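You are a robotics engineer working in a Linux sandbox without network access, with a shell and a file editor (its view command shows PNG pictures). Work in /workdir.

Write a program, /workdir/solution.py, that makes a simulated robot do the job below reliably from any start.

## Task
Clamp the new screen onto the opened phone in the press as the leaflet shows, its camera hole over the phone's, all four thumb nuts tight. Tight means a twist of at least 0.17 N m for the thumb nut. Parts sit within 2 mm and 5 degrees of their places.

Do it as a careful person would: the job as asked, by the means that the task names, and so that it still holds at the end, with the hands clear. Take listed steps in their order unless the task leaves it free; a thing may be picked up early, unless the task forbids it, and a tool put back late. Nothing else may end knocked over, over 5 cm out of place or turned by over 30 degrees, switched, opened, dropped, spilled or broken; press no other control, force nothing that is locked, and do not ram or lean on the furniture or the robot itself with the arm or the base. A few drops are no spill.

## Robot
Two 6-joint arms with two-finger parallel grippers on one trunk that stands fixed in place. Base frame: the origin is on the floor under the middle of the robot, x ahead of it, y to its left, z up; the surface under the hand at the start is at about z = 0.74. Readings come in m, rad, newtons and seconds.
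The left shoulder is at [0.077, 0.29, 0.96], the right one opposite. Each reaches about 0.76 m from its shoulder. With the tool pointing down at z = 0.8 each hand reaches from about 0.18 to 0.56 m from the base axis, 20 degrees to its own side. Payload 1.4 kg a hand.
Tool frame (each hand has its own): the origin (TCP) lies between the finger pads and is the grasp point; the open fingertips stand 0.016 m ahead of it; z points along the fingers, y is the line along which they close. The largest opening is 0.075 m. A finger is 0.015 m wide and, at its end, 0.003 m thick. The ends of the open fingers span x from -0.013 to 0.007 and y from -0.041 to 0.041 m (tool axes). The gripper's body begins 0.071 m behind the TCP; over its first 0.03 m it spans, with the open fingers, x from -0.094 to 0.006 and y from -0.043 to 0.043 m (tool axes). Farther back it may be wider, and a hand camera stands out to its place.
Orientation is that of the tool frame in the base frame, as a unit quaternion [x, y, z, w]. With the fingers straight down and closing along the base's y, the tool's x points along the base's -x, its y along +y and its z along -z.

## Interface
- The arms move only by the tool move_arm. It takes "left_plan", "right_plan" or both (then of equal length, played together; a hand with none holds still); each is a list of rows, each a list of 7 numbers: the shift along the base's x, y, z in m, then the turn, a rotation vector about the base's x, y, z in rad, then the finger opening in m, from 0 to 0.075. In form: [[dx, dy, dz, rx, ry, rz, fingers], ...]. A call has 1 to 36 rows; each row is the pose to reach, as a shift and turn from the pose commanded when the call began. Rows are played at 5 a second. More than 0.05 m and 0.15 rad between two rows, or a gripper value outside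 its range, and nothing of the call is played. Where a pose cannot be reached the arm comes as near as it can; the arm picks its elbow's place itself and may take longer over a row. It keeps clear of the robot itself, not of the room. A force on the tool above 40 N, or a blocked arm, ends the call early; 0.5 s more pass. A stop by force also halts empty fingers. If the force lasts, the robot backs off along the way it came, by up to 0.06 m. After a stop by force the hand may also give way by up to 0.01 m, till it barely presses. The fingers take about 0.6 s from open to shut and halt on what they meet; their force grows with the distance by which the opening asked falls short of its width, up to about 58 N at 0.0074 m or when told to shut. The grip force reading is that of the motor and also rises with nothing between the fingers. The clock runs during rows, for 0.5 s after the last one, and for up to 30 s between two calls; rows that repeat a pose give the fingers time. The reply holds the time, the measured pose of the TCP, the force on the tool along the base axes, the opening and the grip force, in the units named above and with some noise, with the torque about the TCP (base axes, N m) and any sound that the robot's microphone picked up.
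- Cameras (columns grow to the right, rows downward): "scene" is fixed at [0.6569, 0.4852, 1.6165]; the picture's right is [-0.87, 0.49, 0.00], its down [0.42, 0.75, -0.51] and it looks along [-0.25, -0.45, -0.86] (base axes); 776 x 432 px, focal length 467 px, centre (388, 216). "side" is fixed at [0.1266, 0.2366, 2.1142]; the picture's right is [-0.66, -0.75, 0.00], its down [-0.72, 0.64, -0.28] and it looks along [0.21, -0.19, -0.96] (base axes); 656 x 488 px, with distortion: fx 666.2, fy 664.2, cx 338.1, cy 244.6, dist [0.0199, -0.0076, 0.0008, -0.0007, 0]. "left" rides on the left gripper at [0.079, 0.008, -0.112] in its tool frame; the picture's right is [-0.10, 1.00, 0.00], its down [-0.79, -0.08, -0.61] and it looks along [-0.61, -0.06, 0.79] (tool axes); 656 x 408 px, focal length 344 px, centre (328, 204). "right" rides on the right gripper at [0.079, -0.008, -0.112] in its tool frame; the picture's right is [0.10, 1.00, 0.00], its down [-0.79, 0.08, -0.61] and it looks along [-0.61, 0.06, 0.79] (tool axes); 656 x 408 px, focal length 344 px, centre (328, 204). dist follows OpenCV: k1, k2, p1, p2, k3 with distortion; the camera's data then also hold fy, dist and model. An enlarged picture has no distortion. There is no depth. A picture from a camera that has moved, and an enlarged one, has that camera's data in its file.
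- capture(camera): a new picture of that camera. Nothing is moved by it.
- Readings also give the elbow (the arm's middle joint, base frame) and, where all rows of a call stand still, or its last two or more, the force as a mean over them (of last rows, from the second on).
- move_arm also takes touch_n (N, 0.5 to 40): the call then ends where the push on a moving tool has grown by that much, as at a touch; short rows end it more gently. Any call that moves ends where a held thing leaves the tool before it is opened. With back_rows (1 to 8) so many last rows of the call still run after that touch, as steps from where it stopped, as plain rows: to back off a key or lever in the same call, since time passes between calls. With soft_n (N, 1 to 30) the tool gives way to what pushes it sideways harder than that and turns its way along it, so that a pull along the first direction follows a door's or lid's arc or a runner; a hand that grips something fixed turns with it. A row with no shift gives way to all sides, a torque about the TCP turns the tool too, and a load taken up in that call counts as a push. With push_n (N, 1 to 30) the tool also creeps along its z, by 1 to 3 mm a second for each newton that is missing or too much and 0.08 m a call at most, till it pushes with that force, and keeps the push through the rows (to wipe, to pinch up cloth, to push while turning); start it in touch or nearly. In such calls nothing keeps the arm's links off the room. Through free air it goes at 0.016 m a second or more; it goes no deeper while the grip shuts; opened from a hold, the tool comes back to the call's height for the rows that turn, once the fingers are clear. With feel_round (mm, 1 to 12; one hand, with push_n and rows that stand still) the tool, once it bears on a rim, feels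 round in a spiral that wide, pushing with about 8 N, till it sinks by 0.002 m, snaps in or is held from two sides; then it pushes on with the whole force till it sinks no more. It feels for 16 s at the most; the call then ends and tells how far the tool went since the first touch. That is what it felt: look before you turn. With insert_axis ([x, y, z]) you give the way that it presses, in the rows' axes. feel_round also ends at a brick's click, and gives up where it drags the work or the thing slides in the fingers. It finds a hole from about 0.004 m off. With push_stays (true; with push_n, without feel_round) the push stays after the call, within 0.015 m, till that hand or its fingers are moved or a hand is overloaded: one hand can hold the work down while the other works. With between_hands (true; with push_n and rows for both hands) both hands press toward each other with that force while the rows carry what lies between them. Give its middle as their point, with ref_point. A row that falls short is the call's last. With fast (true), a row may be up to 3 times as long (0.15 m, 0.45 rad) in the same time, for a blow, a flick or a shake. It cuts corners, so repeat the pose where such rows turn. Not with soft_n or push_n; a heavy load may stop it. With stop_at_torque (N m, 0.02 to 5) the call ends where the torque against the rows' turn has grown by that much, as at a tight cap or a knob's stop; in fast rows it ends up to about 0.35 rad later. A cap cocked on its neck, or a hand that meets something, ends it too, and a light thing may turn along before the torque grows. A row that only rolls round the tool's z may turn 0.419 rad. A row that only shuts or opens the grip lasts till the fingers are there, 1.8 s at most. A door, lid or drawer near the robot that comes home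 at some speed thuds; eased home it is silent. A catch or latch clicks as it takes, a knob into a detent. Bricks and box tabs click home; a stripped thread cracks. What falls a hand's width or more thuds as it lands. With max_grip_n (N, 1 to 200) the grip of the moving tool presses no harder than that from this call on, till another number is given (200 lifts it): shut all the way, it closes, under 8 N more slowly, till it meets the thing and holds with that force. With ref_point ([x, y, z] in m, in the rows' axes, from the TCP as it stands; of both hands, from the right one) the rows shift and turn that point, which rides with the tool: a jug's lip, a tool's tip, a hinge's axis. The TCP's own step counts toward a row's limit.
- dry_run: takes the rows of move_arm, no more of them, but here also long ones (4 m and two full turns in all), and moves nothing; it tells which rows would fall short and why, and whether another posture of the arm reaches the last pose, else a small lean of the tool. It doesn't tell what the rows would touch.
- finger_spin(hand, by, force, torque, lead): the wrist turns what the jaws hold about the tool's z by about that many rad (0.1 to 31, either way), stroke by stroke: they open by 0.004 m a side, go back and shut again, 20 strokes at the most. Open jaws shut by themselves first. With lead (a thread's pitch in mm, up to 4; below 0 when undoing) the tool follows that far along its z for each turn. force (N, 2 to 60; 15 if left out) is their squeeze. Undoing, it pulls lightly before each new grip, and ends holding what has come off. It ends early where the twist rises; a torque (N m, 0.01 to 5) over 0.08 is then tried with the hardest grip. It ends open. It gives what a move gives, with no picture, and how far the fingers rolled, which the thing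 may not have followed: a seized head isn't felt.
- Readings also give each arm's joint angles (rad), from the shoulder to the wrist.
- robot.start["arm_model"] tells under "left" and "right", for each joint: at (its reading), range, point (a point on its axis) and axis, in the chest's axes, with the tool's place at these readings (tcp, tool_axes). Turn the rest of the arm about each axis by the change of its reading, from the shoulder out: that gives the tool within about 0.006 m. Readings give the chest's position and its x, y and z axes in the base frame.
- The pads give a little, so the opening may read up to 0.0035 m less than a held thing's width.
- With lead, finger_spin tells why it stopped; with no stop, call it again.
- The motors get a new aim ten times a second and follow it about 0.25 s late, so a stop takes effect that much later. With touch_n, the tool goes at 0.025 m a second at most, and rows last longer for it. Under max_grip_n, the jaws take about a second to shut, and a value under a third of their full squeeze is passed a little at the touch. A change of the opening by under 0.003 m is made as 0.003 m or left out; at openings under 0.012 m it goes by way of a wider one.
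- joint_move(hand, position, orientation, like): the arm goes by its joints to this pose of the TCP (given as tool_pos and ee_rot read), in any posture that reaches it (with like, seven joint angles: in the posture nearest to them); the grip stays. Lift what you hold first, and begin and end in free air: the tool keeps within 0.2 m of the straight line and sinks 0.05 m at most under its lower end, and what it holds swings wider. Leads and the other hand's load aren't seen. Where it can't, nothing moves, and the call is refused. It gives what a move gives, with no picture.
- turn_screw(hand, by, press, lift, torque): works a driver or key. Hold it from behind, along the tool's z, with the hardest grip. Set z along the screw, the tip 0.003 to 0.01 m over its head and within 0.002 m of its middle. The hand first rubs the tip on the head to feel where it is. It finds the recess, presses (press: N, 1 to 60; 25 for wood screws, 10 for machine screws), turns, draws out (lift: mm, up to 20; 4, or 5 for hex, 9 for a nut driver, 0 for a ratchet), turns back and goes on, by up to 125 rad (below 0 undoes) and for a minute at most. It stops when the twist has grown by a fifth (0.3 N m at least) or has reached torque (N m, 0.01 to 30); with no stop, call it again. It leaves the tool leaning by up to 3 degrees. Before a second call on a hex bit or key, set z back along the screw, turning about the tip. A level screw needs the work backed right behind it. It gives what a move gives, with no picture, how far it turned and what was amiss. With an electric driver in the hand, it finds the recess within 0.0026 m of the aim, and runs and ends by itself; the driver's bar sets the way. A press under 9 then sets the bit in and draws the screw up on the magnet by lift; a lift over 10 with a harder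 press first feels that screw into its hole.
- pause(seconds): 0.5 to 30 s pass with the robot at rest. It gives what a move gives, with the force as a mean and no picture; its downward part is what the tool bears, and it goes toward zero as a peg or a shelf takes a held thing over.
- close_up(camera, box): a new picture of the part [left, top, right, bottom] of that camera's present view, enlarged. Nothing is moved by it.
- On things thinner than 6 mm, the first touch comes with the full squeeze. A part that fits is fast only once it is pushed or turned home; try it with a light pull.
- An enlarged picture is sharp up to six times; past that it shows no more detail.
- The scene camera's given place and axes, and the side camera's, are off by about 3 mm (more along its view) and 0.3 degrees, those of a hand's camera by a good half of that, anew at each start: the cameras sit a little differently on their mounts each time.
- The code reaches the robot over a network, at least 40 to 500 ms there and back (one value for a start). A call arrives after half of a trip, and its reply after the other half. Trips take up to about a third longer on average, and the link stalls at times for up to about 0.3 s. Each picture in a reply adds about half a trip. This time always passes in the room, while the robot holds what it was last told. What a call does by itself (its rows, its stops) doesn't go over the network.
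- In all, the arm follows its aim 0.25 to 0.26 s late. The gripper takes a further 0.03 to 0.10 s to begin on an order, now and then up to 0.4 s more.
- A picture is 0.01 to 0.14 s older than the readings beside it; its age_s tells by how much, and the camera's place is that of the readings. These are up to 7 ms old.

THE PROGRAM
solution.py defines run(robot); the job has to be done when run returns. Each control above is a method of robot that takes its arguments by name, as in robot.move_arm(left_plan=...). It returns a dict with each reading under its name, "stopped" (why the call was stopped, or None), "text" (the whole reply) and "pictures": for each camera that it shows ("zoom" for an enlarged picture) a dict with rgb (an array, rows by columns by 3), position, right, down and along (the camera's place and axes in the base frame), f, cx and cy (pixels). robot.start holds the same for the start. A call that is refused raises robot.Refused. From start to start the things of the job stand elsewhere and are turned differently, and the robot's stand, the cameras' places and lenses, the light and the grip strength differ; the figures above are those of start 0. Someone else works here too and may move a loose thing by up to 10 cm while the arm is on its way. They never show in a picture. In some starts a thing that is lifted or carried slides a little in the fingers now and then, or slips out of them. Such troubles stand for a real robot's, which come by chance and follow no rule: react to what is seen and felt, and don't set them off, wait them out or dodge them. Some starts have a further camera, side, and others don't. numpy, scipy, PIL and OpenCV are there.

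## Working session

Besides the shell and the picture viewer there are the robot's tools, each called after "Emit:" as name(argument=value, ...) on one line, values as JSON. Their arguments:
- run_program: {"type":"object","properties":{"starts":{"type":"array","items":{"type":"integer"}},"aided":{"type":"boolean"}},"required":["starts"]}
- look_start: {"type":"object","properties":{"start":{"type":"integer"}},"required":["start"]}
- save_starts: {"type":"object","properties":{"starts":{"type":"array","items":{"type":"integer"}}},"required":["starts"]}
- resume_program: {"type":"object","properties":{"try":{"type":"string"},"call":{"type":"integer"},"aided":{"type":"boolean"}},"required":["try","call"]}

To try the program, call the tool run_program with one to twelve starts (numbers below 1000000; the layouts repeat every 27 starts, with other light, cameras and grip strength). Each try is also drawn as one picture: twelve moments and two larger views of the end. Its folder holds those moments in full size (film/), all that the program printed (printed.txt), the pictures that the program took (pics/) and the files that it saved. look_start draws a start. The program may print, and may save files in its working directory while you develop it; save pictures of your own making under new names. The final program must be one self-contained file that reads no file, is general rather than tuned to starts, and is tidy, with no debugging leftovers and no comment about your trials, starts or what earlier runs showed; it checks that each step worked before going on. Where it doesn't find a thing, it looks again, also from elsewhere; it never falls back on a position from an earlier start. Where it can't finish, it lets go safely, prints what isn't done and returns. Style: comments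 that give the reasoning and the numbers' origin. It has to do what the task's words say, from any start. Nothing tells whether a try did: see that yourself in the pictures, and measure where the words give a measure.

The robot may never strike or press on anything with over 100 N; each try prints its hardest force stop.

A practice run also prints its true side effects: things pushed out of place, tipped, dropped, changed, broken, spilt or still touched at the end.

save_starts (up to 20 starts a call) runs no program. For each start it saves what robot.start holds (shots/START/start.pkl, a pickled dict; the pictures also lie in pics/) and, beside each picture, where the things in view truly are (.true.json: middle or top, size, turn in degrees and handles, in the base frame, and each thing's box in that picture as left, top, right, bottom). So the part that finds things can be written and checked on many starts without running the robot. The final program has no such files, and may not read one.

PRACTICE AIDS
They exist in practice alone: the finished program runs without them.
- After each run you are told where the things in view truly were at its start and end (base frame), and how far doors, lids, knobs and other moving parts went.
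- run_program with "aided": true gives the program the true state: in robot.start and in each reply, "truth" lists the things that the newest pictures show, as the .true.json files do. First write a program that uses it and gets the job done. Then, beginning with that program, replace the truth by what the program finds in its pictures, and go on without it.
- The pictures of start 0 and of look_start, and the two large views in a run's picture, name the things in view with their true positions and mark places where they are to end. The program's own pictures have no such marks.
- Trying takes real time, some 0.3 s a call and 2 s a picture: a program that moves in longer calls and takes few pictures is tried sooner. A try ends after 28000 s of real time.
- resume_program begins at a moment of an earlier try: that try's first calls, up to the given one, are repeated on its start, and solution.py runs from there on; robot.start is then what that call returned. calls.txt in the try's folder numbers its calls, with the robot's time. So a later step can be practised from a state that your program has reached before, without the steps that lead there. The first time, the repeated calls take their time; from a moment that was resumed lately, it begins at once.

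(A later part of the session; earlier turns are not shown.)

View /workdir/dev/m.png

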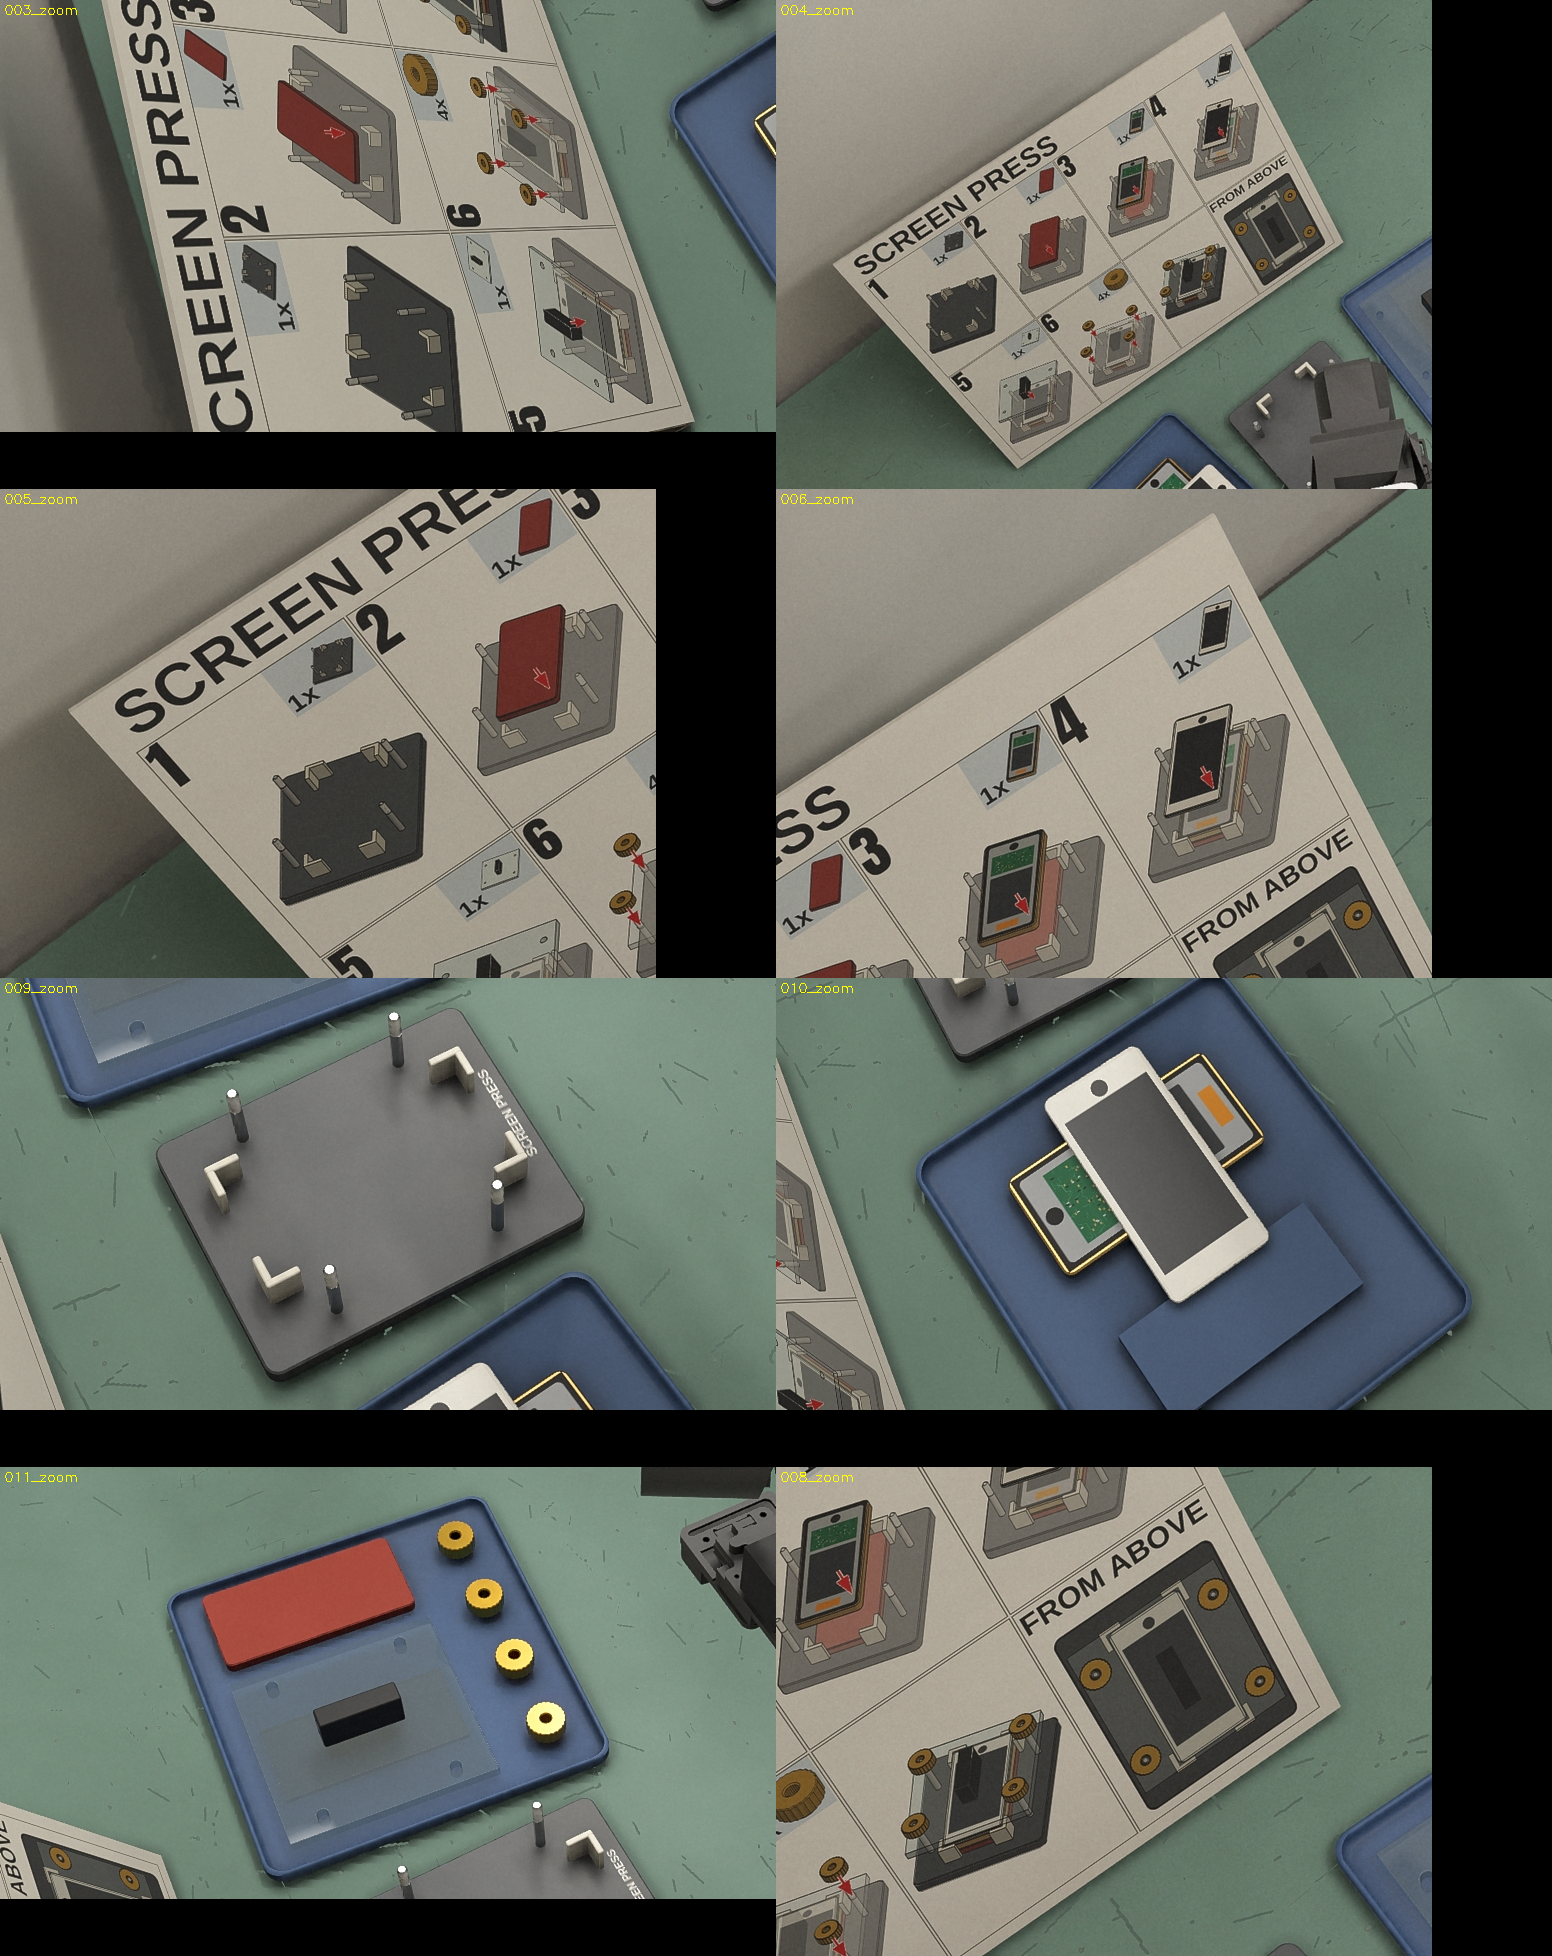

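```bash
cd /workdir; python3 - <<'E'
import pickle,cv2,numpy as np
L=pickle.load(open('runs/007_start0/log.pkl','rb'))
print(len(L), L[0][-1].keys())
idx=[0,8,16,24,32,40,48,56]
T=[]
for i in idx:
    im=L[i][-1]['rgb'][...,::-1].copy(); cv2.putText(im,f'{i} {L[i][0]}',(4,14),0,0.5,(0,255,255),1); T.append(im)
cv2.imwrite('dev/m.png',np.vstack([np.hstack(T[i:i+2]) for i in range(0,8,2)]))
np.set_printoptions(precision=3,suppress=True,linewidth=200)
for i,l in enumerate(L): print(i,l[0],l[1],(l[2]-l[1])*1000,l[3])
E
```

```text
64 dict_keys(['position', 'right', 'down', 'along', 'f', 'cx', 'cy', 'age_s', 'rgb'])
0 left [-0.443  0.897  1.115  0.908  0.104  0.432] [ -4.656 -13.3     3.991   5.816  -7.007  13.322] [0.498 0.087 0.835]
1 left [-0.435  0.912  1.13   0.895  0.09   0.419] [ -5.229 -15.757   0.578   3.538   1.906  11.024] [0.498 0.09  0.827]
2 left [-0.428  0.906  1.101  0.917  0.119  0.419] [ -3.62   -9.567  18.998 -12.288  -6.904   4.287] [0.502 0.097 0.829]
3 left [-0.452  0.884  1.102  0.895  0.093  0.416] [ 7.353 11.565  9.571 -4.736  5.353  7.017] [0.504 0.086 0.832]
4 left [-0.43   0.908  1.106  0.921  0.116  0.442] [ -6.674 -12.021   6.319 -10.683  -7.775  -5.745] [0.502 0.093 0.831]
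5 left [-0.454  0.885  1.126  0.92   0.093  0.443] [ 3.341 12.684  0.575 -6.055  1.862 -3.773] [0.493 0.087 0.827]
6 left [-0.452  0.912  1.101  0.898  0.119  0.44 ] [  0.213 -14.754  20.181  -3.551  -6.972  -1.341] [0.5   0.086 0.829]
7 left [-0.429  0.888  1.123  0.896  0.114  0.423] [-9.128  7.842  4.091 -4.846 -1.649  4.298] [0.502 0.093 0.828]
8 left [-0.546  0.728  1.468  0.487  0.263  0.484] [ 3.78  18.665 -9.686  9.824 -9.556 -7.256] [0.499 0.061 0.823]
9 left [-0.536  0.743  1.479  0.478  0.276  0.5  ] [ -2.245   4.315  -8.907   8.742  -7.836 -10.59 ] [0.499 0.066 0.82 ]
10 left [-0.557  0.715  1.452  0.503  0.251  0.47 ] [ 7.745 20.285  9.886 -0.408  2.944  5.466] [0.496 0.059 0.827]
11 left [-0.557  0.714  1.454  0.503  0.254  0.498] [ 7.289 17.136  8.373 -1.548  0.141 -8.198] [0.497 0.058 0.829]
12 left [-0.531  0.744  1.484  0.497  0.278  0.469] [ -4.299 -12.706  -1.1    -3.013  -6.398   9.848] [0.497 0.07  0.824]
13 left [-0.56   0.743  1.458  0.475  0.251  0.469] [  5.114 -12.253  16.515  -1.899   3.591   9.437] [0.498 0.055 0.827]
14 left [-0.538  0.714  1.476  0.501  0.251  0.5  ] [-9.224 14.013 -1.371 -1.576  3.789 -5.716] [0.495 0.061 0.827]
15 left [-0.557  0.716  1.452  0.5    0.273  0.474] [ 5.46  13.705  1.474  4.215 -9.058  9.435] [0.499 0.058 0.832]
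16 left [-0.464  0.817  1.103  1.144  0.039  0.463] [ -5.733 -17.439  15.193  -8.827   6.379   9.235] [0.449 0.088 0.874]
17 left [-0.475  0.83   1.091  1.129  0.027  0.452] [ -0.24  -12.576   2.258   9.743   7.072  10.806] [0.451 0.083 0.872]
18 left [-0.48   0.806  1.091  1.156  0.054  0.472] [  4.71    8.039   4.032 -11.65   -6.696  -6.767] [0.45  0.086 0.873]
19 left [-0.45   0.806  1.088  1.152  0.05   0.454] [-2.613  9.688  1.521  1.222 -2.147  8.199] [0.454 0.095 0.874]
20 left [-0.48   0.826  1.118  1.135  0.05   0.474] [  7.174 -12.572   5.785  -2.703  -2.051  -3.27 ] [0.447 0.089 0.866]
21 left [-0.475  0.807  1.088  1.159  0.051  0.474] [ 1.703  7.086 17.585 -7.813 -1.353 -4.237] [0.447 0.089 0.871]
22 left [-0.449  0.831  1.116  1.128  0.024  0.449] [ -2.971 -16.829   1.29   -0.241   0.627   6.454] [0.452 0.093 0.868]
23 left [-0.451  0.831  1.112  1.132  0.054  0.45 ] [ -0.37  -14.125   7.214  -1.63   -6.67    7.252] [0.452 0.097 0.866]
24 left [-0.443  0.784  1.334  0.676 -0.028 -0.076] [-6.458 17.063 -5.966 10.492 10.931  9.486] [0.497 0.09  0.823]
25 left [-0.431  0.792  1.35   0.663 -0.02  -0.062] [ -3.909   9.7   -11.302  11.374   0.522  -4.298] [0.499 0.096 0.82 ]
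26 left [-0.433  0.797  1.343  0.689 -0.015 -0.092] [ -3.038   4.075  -2.69  -10.544  -3.867   6.148] [0.498 0.097 0.82 ]
27 left [-0.452  0.773  1.342  0.662 -0.019 -0.065] [ 1.263 19.696 -3.3    6.945  0.394 -6.46 ] [0.498 0.088 0.825]
28 left [-0.429  0.799  1.325  0.667 -0.019 -0.061] [-4.833 -5.412 12.36   1.831 -3.797 -6.289] [0.501 0.095 0.825]
29 left [-0.429  0.794  1.348  0.664 -0.04  -0.09 ] [-3.099 -0.932 -9.206  5.696  9.146  4.584] [0.501 0.095 0.825]
30 left [-0.457  0.772  1.318  0.686 -0.043 -0.09 ] [ 6.352 18.826 16.541 -9.198  5.655  5.08 ] [0.497 0.086 0.827]
31 left [-0.429  0.768  1.342  0.691 -0.039 -0.065] [-4.992 17.324 -8.012 -0.713  0.786 -8.315] [0.497 0.094 0.828]
32 left [-0.499  0.811  1.284  0.808  0.369  0.977] [  3.267 -12.718   6.034  -7.215  -4.859 -10.56 ] [0.501 0.09  0.834]
33 left [-0.487  0.826  1.275  0.822  0.355  0.963] [ -2.612 -14.125  12.69  -13.082   3.334   1.64 ] [0.499 0.093 0.828]
34 left [-0.488  0.8    1.296  0.817  0.38   0.969] [-0.788 10.848  1.422 -7.628 -8.836 -3.487] [0.498 0.097 0.827]
35 left [-0.512  0.825  1.268  0.823  0.358  0.962] [  5.392 -15.255  16.609  -7.81    3.689   3.107] [0.496 0.087 0.83 ]
36 left [-0.483  0.823  1.269  0.822  0.379  0.992] [ -8.568 -10.283   8.771  -1.456  -5.601  -4.475] [0.501 0.094 0.831]
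37 left [-0.49   0.823  1.295  0.797  0.356  0.968] [ -3.773 -10.881   1.24    2.319   9.147   6.092] [0.499 0.093 0.826]
38 left [-0.514  0.824  1.276  0.822  0.356  0.992] [  3.512 -12.454  16.714  -7.934   7.678  -6.011] [0.494 0.086 0.827]
39 left [-0.488  0.82   1.273  0.822  0.38   0.99 ] [-9.208 -6.571 15.066 -6.708 -3.271 -3.526] [0.498 0.093 0.828]
40 right [ 0.824  0.956  1.121  0.516 -0.514 -0.677] [ -7.215 -18.422  13.426  -7.674  15.519   3.903] [0.491 0.079 0.836]
41 right [ 0.834  0.941  1.108  0.528 -0.529 -0.686] [-8.23  -2.997 -0.036  2.432 12.918  8.358] [0.491 0.082 0.843]
42 right [ 0.811  0.966  1.11   0.501 -0.504 -0.689] [  8.29  -15.662  -0.259   2.757  -8.536   7.716] [0.496 0.083 0.838]
43 right [ 0.839  0.943  1.131  0.504 -0.505 -0.663] [ -8.339   7.849 -16.615   2.92   -0.835  -3.131] [0.49  0.086 0.835]
44 right [ 0.816  0.966  1.134  0.527 -0.498 -0.662] [  8.89  -13.794  -5.284   0.632  -7.803  -5.254] [0.486 0.078 0.828]
45 right [ 0.815  0.945  1.107  0.532 -0.503 -0.667] [ 2.445  4.969 -6.827  9.228 -0.176  2.592] [0.492 0.079 0.837]
46 right [ 0.834  0.964  1.113  0.529 -0.504 -0.693] [ -7.712 -12.248 -12.919  11.366  -1.299   2.642] [0.489 0.084 0.837]
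47 right [ 0.834  0.942  1.134  0.503 -0.522 -0.688] [-8.943  8.776 -6.027  9.052 13.267 -1.383] [0.489 0.081 0.831]
48 right [ 0.71   0.839  1.172  0.696 -0.042 -0.09 ] [ 5.887 11.887 10.685 -5.464 -9.337 -8.526] [0.456 0.039 0.841]
49 right [ 0.72   0.854  1.181  0.682 -0.027 -0.101] [-1.735 -2.037  0.599  5.428 -6.158  0.869] [0.455 0.043 0.841]
50 right [ 0.696  0.825  1.186  0.712 -0.057 -0.081] [ 5.706 20.961  2.899 -8.919  6.24  -2.284] [0.459 0.03  0.841]
51 right [ 0.721  0.848  1.188  0.688 -0.034 -0.101] [-9.716 -2.094  0.211 10.79  -3.086  6.59 ] [0.454 0.037 0.841]
52 right [ 0.72   0.851  1.188  0.683 -0.058 -0.078] [-3.963 -5.565  0.391  2.549  4.836 -9.173] [0.457 0.039 0.842]
53 right [ 0.725  0.852  1.161  0.709 -0.052 -0.076] [-8.041 -5.572 12.919 -5.107  3.925 -5.239] [0.456 0.04  0.845]
54 right [ 0.697  0.825  1.163  0.709 -0.031 -0.077] [ 6.499 17.368  8.454 -3.73  -2.481 -2.071] [0.46  0.036 0.848]
55 right [ 0.722  0.85   1.162  0.706 -0.028 -0.077] [-8.754 -6.818  9.288 -6.052 -6.807 -3.438] [0.458 0.041 0.848]
56 right [ 0.815  0.802  1.183  0.847 -0.313 -0.766] [-5.325 18.726  4.577 -1.267 11.986  8.171] [0.418 0.047 0.85 ]
57 right [ 0.803  0.788  1.171  0.859 -0.323 -0.757] [ 1.074 22.001  8.99  -7.6    8.741  2.797] [0.423 0.045 0.857]
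58 right [ 0.804  0.815  1.195  0.863 -0.324 -0.757] [ 0.334 -4.312 -3.056 -4.153  9.655  0.913] [0.419 0.041 0.853]
59 right [ 0.825  0.815  1.197  0.86  -0.322 -0.775] [ -5.661  -1.696 -11.066   7.642   5.462   4.026] [0.414 0.046 0.853]
60 right [ 0.824  0.815  1.173  0.856 -0.299 -0.781] [-4.844 -4.197 18.852 -1.832 -4.225  7.487] [0.414 0.049 0.853]
61 right [ 0.826  0.79   1.171  0.836 -0.326 -0.78 ] [-5.409 19.145 10.565  6.198  5.528  2.953] [0.42  0.052 0.858]
62 right [ 0.828  0.813  1.172  0.835 -0.326 -0.753] [-5.769 -3.842  2.784  7.626  4.686 -5.321] [0.42  0.053 0.859]
63 right [ 0.827  0.788  1.174  0.862 -0.297 -0.756] [ -4.458  17.563   5.301 -11.138  -3.038  -1.148] [0.416 0.053 0.859]
```

View /workdir/dev/m.png

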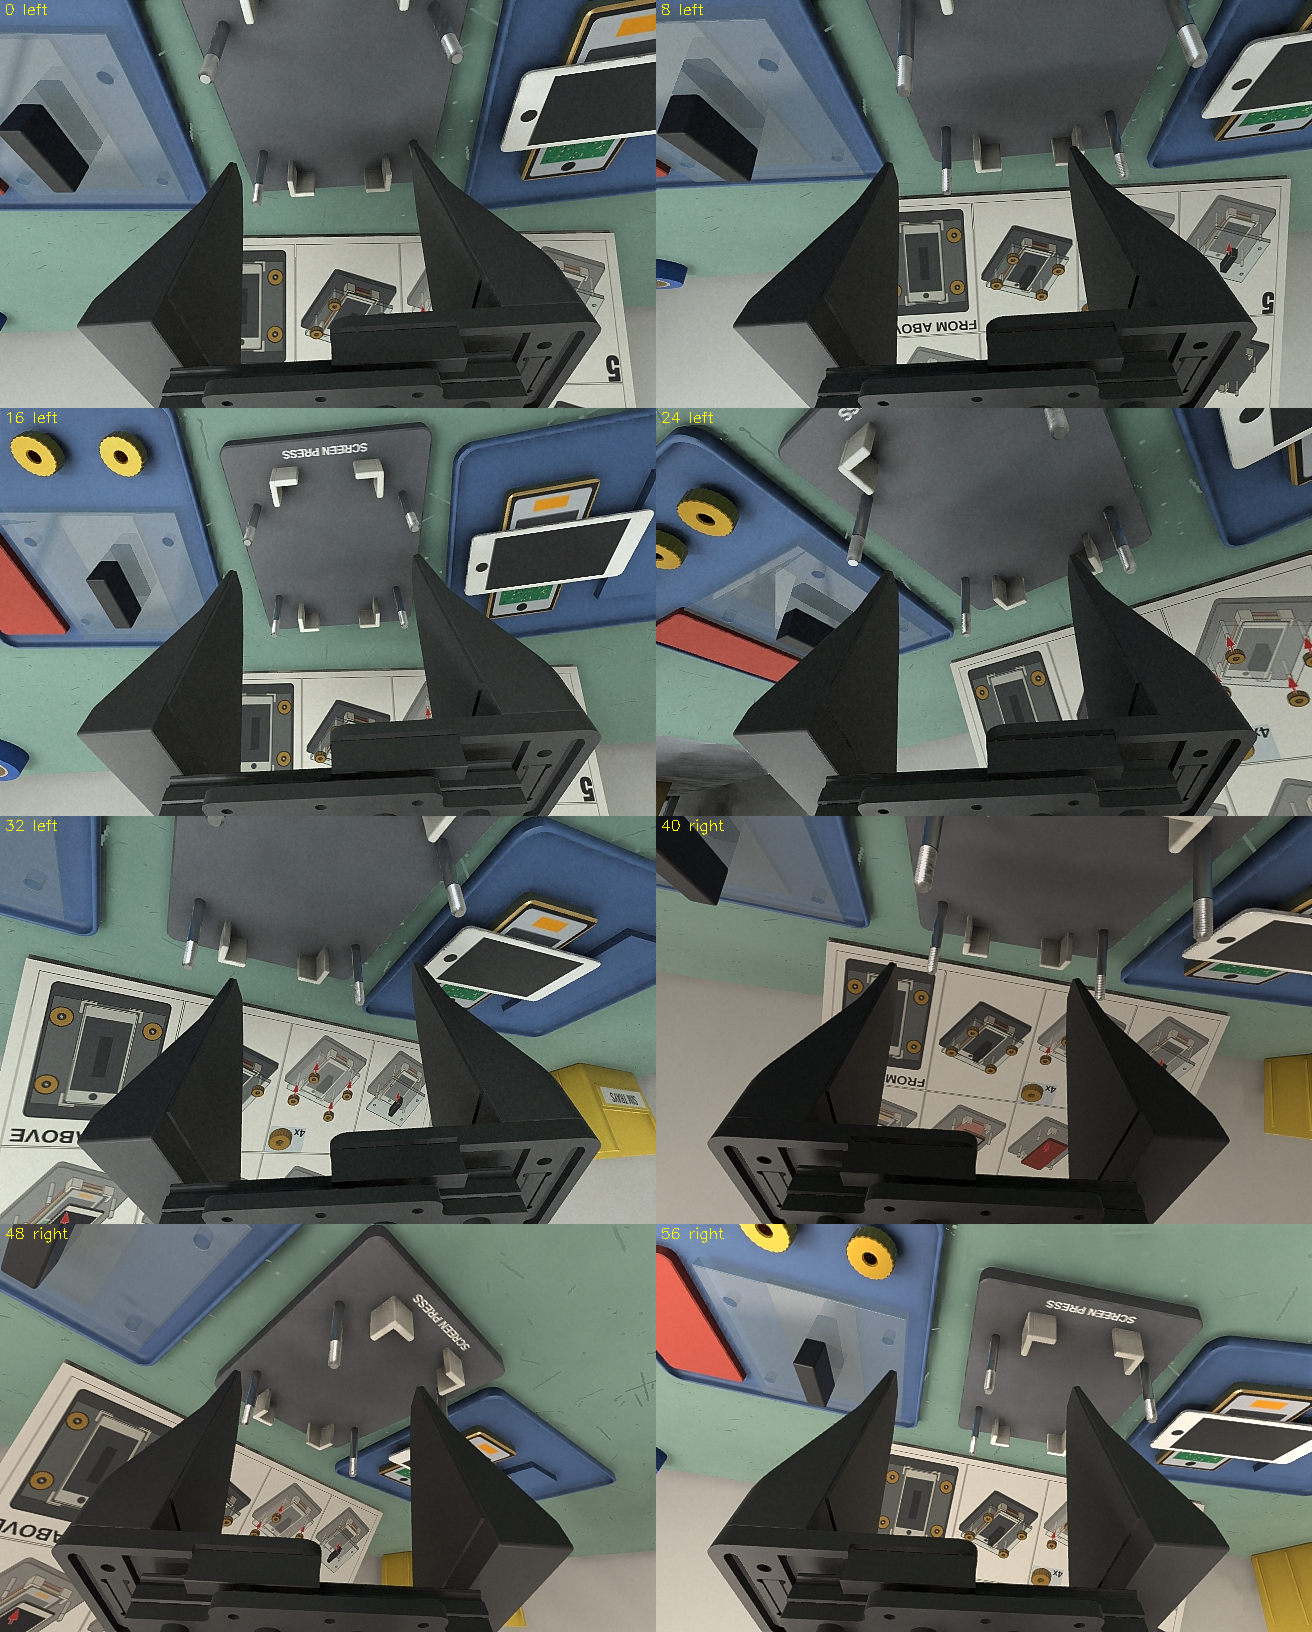

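```bash
cd /workdir; cat > dev/vis.py <<'E'
import numpy as np, cv2
from scipy.spatial import ConvexHull
from scipy.spatial.transform import Rotation
MM = 1e-3
DEG = np.pi / 180


def turn(vector):
    return Rotation.from_rotvec(vector).as_matrix()


def unturn(matrix):
    return Rotation.from_matrix(matrix).as_rotvec()


class Pose:
    def __init__(self, p=(0, 0, 0), R=None):
        self.p = np.array(p, float)
        self.R = np.eye(3) if R is None else np.array(R, float)

    def __matmul__(self, other):
        return Pose(self.p + self.R @ other.p, self.R @ other.R)

    def __call__(self, points):
        return np.asarray(points) @ self.R.T + self.p

    def inv(self):
        return Pose(-self.R.T @ self.p, self.R.T)

    def moved(self, step):
        return Pose(self.p + step[:3], turn(step[3:]) @ self.R)

    def minus(self, other):
        return np.r_[self.p - other.p, unturn(self.R @ other.R.T)]

    @property
    def yaw(self):
        return np.arctan2(self.R[1, 0], self.R[0, 0])

    @property
    def tilt(self):
        return np.arccos(np.clip(self.R[2, 2], -1, 1))


def flat(x, y, z, yaw=0.0):
    return Pose([x, y, z], turn([0, 0, yaw]))


CUES = {
    'red': np.array([1, -.5, -.5]) / .40,
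    'light': np.array([1, 1, 1]) / 3 / .25,
    'dark': -np.array([1, 1, 1]) / 3 / .25,
    'gold': np.array([.6, .4, -1]) / .40,
    'green': np.array([-1, 1, 0]) / .30,
    'grey': np.array([.6, -1, .4]) / .10,
    'blue': np.array([0, -1, 1]) / .25,
    'clear': np.array([1, .3, -.3]) / .12,
    'any': None,
}


class Solid:
    def __init__(self, points, cue=None, opaque=True, weight=1.0):
        self.points, self.cue, self.opaque, self.weight = np.array(points), cue, opaque, weight
        hull = ConvexHull(self.points)
        self.centre = self.points.mean(0)
        self.radius = np.linalg.norm(self.points - self.centre, axis=1).max()
        self.planes = np.unique(hull.equations.round(7), axis=0)
        ends, faces = [], []
        for i, (corners, others) in enumerate(zip(hull.simplices, hull.neighbors)):
            for k, j in enumerate(others):
                if i < j and hull.equations[i, :3] @ hull.equations[j, :3] < 1 - 1e-7:
                    ends.append(np.delete(corners, k))
                    faces.append(hull.equations[[i, j]])
        self.ends, self.faces = np.array(ends), np.array(faces)

    def entry(self, origin, rays):
        """How far along each ray it enters the solid (inf where it misses)."""
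        slope = rays @ self.planes[:, :3].T
        with np.errstate(divide='ignore', invalid='ignore'):
            t = -(self.planes[:, :3] @ origin + self.planes[:, 3]) / slope
        enter = np.where(slope < 0, t, -np.inf).max(1)
        leave = np.where(slope > 0, t, np.inf).min(1)
        return np.where((enter < leave) & (leave > 0), enter, np.inf)


def slab(length, width, low, high, corner=0.0, bevel=0.0, at=(0, 0), **looks):
    """A box with rounded corners and bevelled rims, sizes in mm."""
    points = []
    steps = 7 if corner > 2 else 3 if corner else 1
    levels = [(low, bevel), (low + bevel, 0), (high - bevel, 0), (high, bevel)] if bevel else [(low, 0), (high, 0)]
    for z, inset in levels:
        r = max(corner - inset, 0.01)
        for k, (sx, sy) in enumerate([(1, 1), (-1, 1), (-1, -1), (1, -1)]):
            for a in np.pi / 2 * (k + (np.linspace(0, 1, steps) if steps > 1 else np.array([.5]))):
                points.append([at[0] + sx * (length / 2 - inset - r) + r * np.cos(a),
                               at[1] + sy * (width / 2 - inset - r) + r * np.sin(a), z])
    return Solid(np.array(points) * MM, **looks)


def disc(diameter, low, high, bevel=0.0, **more):
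    return slab(diameter + .01, diameter + .01, low, high, diameter / 2, bevel, **more)


class Body:
    """Something with a pose to be found: `sigma` says how far it may lie from where it starts."""
    def __init__(self, solids, pose, sigma=None):
        self.solids, self.pose, self.prior = solids, pose, pose
        self.spread = None if sigma is None else np.diag(sigma) if np.ndim(sigma) == 1 else np.array(sigma)


class View:
    """A picture.  `mount` is the body that carries the camera."""
    def __init__(self, picture, mount=None):
        self.rgb = np.ascontiguousarray(picture['rgb'][..., :3]).astype(np.float32)
        self.f, self.c = float(picture['f']), np.array([picture['cx'], picture['cy']], float)
        self.size = np.array(self.rgb.shape[1::-1])
        u, _, vt = np.linalg.svd(np.array([picture['right'], picture['down'], picture['along']], float).T)
        self.given = Pose(picture['position'], u @ vt)
        self.mount = mount or Body([], self.given)
        self.offset = self.mount.pose.inv() @ self.given

    @property
    def pose(self):
        return self.mount.pose @ self.offset

    def project(self, points):
        local = self.pose.inv()(points)
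        return local[..., :2] / np.maximum(local[..., 2:], 1e-3) * self.f + self.c - PIXEL, local[..., 2]

    def rays(self, pixels):
        xy = (np.asarray(pixels) + PIXEL - self.c) / self.f
        return np.concatenate([xy, np.ones_like(xy[..., :1])], -1) @ self.pose.R.T

PIXEL = 0.5


class Outline:
    """Points on the visible outlines of some bodies in one view."""
    def __init__(self, view, bodies, hiding=(), spacing=5.0, margin=3.0):
        self.view, self.bodies = view, bodies
        eye, rows = view.pose, []
        for b, body in enumerate(bodies):
            origin = body.pose.inv()(eye.p)
            for s, solid in enumerate(body.solids):
                if solid.cue is None:
                    continue
                front = solid.faces[..., :3] @ origin + solid.faces[..., 3] > 0
                ends = solid.ends[front[:, 0] != front[:, 1]]
                A, B = solid.points[ends[:, 0]], solid.points[ends[:, 1]]
                normal = np.cross(A - origin, B - origin)
                normal *= -np.sign(normal @ (solid.centre - origin))[:, None]
                length = np.linalg.norm(normal, axis=1) / np.linalg.norm(A - origin, axis=1) / np.linalg.norm(B - origin, axis=1)
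                run = np.r_[0, np.cumsum(length * view.f)]
                along = np.arange(min(spacing, run[-1]) / 2, run[-1], spacing)
                k = np.searchsorted(run, along, side='right') - 1
                t = (along - run[k]) / (run[k + 1] - run[k])
                one = np.ones(len(k))
                rows.append(np.c_[A[k] + t[:, None] * (B - A)[k], normal[k] @ body.pose.R.T @ eye.R[:, :2],
                                  b * one, list(CUES).index(solid.cue) * one, solid.weight * one, s * one, ends[k], t])
        rows = np.concatenate(rows)
        self.take(rows)
        pixels, depth = view.project(self.world())
        self.take(rows[(depth > 0.02) & (pixels > 2).all(1) & (pixels < view.size - 3).all(1)])
        pixels, depth = view.project(self.world())
        on, beside = view.rays(pixels + 0.3 * self.normal), view.rays(pixels + margin * self.normal)
        keep = np.ones(len(depth), bool)
        for b, body in enumerate(list(bodies) + list(hiding)):
            back = body.pose.inv()
            origin = back(eye.p)
            for s, solid in enumerate(body.solids):
                if not solid.opaque:
                    continue
                to = body.pose(solid.centre) - eye.p
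                near = np.linalg.norm(np.cross(on, to), axis=1) < np.linalg.norm(on, axis=1) * solid.radius * 1.2
                near &= keep & ~((self.body == b) & (self.rows[:, 8] == s))
                if near.any():
                    first = np.minimum(solid.entry(origin, on[near] @ back.R.T), solid.entry(origin, beside[near] @ back.R.T))
                    alike = (self.cue[near] == list(CUES).index(solid.cue)) if solid.cue else False
                    keep[near] = ~((first < depth[near] - 0.7 * MM - 4 * margin * depth[near] / view.f * (self.body[near] == b)) | (alike & np.isfinite(first)))
        self.take(self.rows[keep])

    def take(self, rows):
        self.rows, self.local = rows, rows[:, :3]
        self.normal = rows[:, 3:5] / np.maximum(np.linalg.norm(rows[:, 3:5], axis=1, keepdims=True), 1e-12)
        self.body, self.cue, self.weight = rows[:, 5].astype(int), rows[:, 6].astype(int), rows[:, 7]

    def world(self):
        points = np.zeros_like(self.local)
        for b, body in enumerate(self.bodies):
            points[self.body == b] = body.pose(self.local[self.body == b])
        return points

    def scan(self, reach):
        """Looks across the outline for colour steps of the right kind."""
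        self.start = self.view.project(self.world())[0]
        self.steps = np.arange(-reach, reach + 1)
        if not len(self.start):
            self.score = self.place = np.zeros((0, len(self.steps)))
            return
        across = np.arange(-reach - 3, reach + 4)[None, :, None] * self.normal[:, None]
        side = self.normal[:, None, ::-1] * [1, -1]
        colour = sum(cv2.remap(self.view.rgb, (self.start[:, None] + across + k * side).astype(np.float32), None,
                               cv2.INTER_LINEAR, borderMode=cv2.BORDER_REPLICATE) for k in (-1.3, 0, 1.3)) / 3
        log = np.log(colour + 12)
        n = len(self.steps)
        at = lambda a, k: a[:, 3 + k:3 + k + n]
        step = (at(log, -1) + at(log, -2) - at(log, 1) - at(log, 2)) / 2
        score = np.linalg.norm(step, axis=2) / .35
        for k, cue in enumerate(CUES.values()):
            if cue is not None:
                score[self.cue == k] = step[self.cue == k] @ cue
        slope = np.zeros(colour.shape[:2])
        slope[:, 1:-1] = np.linalg.norm(colour[:, 2:] - colour[:, :-2], axis=2)
        before, here, after = at(slope, -1), at(slope, 0), at(slope, 1)
        peak = (here >= before) & (here > after) & (here > 4)
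        self.place = self.steps + 0.5 * (before - after) / np.minimum(before - 2 * here + after, -1e-6) * peak
        self.score = np.where(peak, np.tanh(np.maximum(score, 0)), 0)

    def match(self, width):
        """Distance from each point to its likeliest edge, and the trust in that edge."""
        pixels, depth = self.view.project(self.world())
        gap = self.place - ((pixels - self.start) * self.normal).sum(1)[:, None]
        like = self.score / (1 + (gap / width) ** 2) ** 2
        best = like.argmax(1) if len(like) else np.zeros(0, int)
        rows = np.arange(len(best))
        return gap[rows, best], like[rows, best], pixels, depth

    def support(self, width=1.5):
        like = self.match(width)[1]
        return [(float(like[self.body == b] @ self.weight[self.body == b]), float(self.weight[self.body == b].sum())) for b in range(len(self.bodies))]


def fit(views, bodies, hiding=(), widths=(8, 4, 2, 1.2), spacing=5.0):
    free = [b for b in dict.fromkeys(list(bodies) + [v.mount for v in views]) if b.spread is not None]
    slot = {b: slice(6 * i, 6 * i + 6) for i, b in enumerate(free)}
    size = 6 * len(free)
    for width in widths:
        outlines = [Outline(v, bodies, hiding, spacing) for v in views]
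        for o in outlines:
            o.scan(int(2.5 * width) + 2)
        for _ in range(5):
            H, g = np.zeros((size, size)), np.zeros(size)
            for b in free:
                know = np.linalg.inv(b.spread @ b.spread.T)
                H[slot[b], slot[b]] += know
                g[slot[b]] += know @ b.prior.minus(b.pose)
            for o in outlines:
                gap, like, pixels, depth = o.match(width)
                view, points = o.view, o.world()
                slope = np.c_[o.normal * view.f, -((pixels - view.c) * o.normal).sum(1)] / depth[:, None] @ view.pose.R.T
                J = np.zeros((len(gap), size))
                for b, body in enumerate(bodies):
                    if body in slot:
                        J[o.body == b, slot[body]] = np.c_[slope, np.cross(points - body.pose.p, slope)][o.body == b]
                if view.mount in slot:
                    J[:, slot[view.mount]] -= np.c_[slope, np.cross(points - view.mount.pose.p, slope)]
                w = like * o.weight / (width ** 2 + 1)
                H += J.T @ (J * w[:, None])
                g += J.T @ (w * gap)
            step = np.linalg.solve(H, g)
            for b in free:
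                b.pose = b.pose.moved(step[slot[b]])
    doubt = np.linalg.inv(H)
    for b in free:
        b.doubt = doubt[slot[b], slot[b]]
    return outlines


def draw(outlines, scale=1, width=1.5):
    T = []
    for o in outlines:
        im = cv2.resize(o.view.rgb[..., ::-1].astype(np.uint8), None, fx=scale, fy=scale, interpolation=cv2.INTER_CUBIC)
        gap, like, px, _ = o.match(width)
        for p, l in zip(px, like):
            cv2.circle(im, tuple(np.round(((p + .5) * scale - .5) * 16).astype(int)), 12, (0, int(255 * min(1, 1.5 * l)), int(255 * max(0, 1 - 1.5 * l))), -1, cv2.LINE_AA, 4)
        T.append(im)
    return T


def grid(T, cols=2, out='/workdir/dev/m.png'):
    h, w = max(t.shape[0] for t in T), max(t.shape[1] for t in T)
    T = [cv2.copyMakeBorder(t, 0, h - t.shape[0], 0, w - t.shape[1], cv2.BORDER_CONSTANT) for t in T]
    while len(T) % cols:
        T.append(T[0] * 0)
    cv2.imwrite(out, np.vstack([np.hstack(T[i:i + cols]) for i in range(0, len(T), cols)]))


def load(path):
    import json
    d = json.load(open(path[:-4] + '.json'))
    d['rgb'] = cv2.imread(path)[..., ::-1]
    return d
E
cat runs/002_start0/pics/009_zoom.json; echo; cat runs/002_start0/pics/000_scene.json; echo; cat runs/002_start0/pics/000_left.json
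cat > dev/t1.py <<'E'
import sys; sys.path.insert(0,'dev')
from vis import *
import pickle,time
np.set_printoptions(precision=2,suppress=True,linewidth=200)
def bed(top=9,gx=66.5,gy=33.5,arm=16,th=3,gt=31):
    S=[slab(166,132,0,top,8,0.7,cue='grey')]
    for sx in (1,-1):
        for sy in (1,-1):
            S.append(disc(6,top,58,0.6,at=(42*sx,50*sy),cue='any'))
            S.append(slab(arm,th,top,gt,0,0,at=(sx*(gx-arm/2),sy*(gy-th/2)),cue='light'))
            S.append(slab(th,arm,top,gt,0,0,at=(sx*(gx-th/2),sy*(gy-arm/2)),cue='light'))
    return S
B=Body(bed(),flat(.51,.09,.74))
L=pickle.load(open('runs/007_start0/log.pkl','rb'))
T=[]
for i in range(0,64,8):
    h,qc,q,p,R,pic=L[i]
    v=View(pic,Body([],Pose(p,R),[.005]*3+[.06]*3))
    o=Outline(v,[B]); o.scan(5); T+=draw([o])
grid(T)
E
python3 dev/t1.py
```

```text
{"position": [0.6569, 0.4852, 1.6165], "right": [-0.8745, 0.4851, 0.0], "down": [0.4166, 0.7511, -0.5122], "along": [-0.2485, -0.4479, -0.8589], "f": 2019.2, "cx": 509.0, "cy": 25.9, "age_s": 0.031}
{"position": [0.6569, 0.4852, 1.6165], "right": [-0.8745, 0.4851, 0.0], "down": [0.4166, 0.7511, -0.5122], "along": [-0.2485, -0.4479, -0.8589], "f": 467.4, "cx": 388.0, "cy": 216.0, "age_s": 0.035}
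{"position": [0.2273, 0.1419, 1.0716], "right": [0.1027, 0.9947, -0.0013], "down": [0.7839, -0.0802, 0.6158], "along": [0.6124, -0.0642, -0.788], "f": 343.8, "cx": 328.0, "cy": 204.0, "age_s": 0.044}
```

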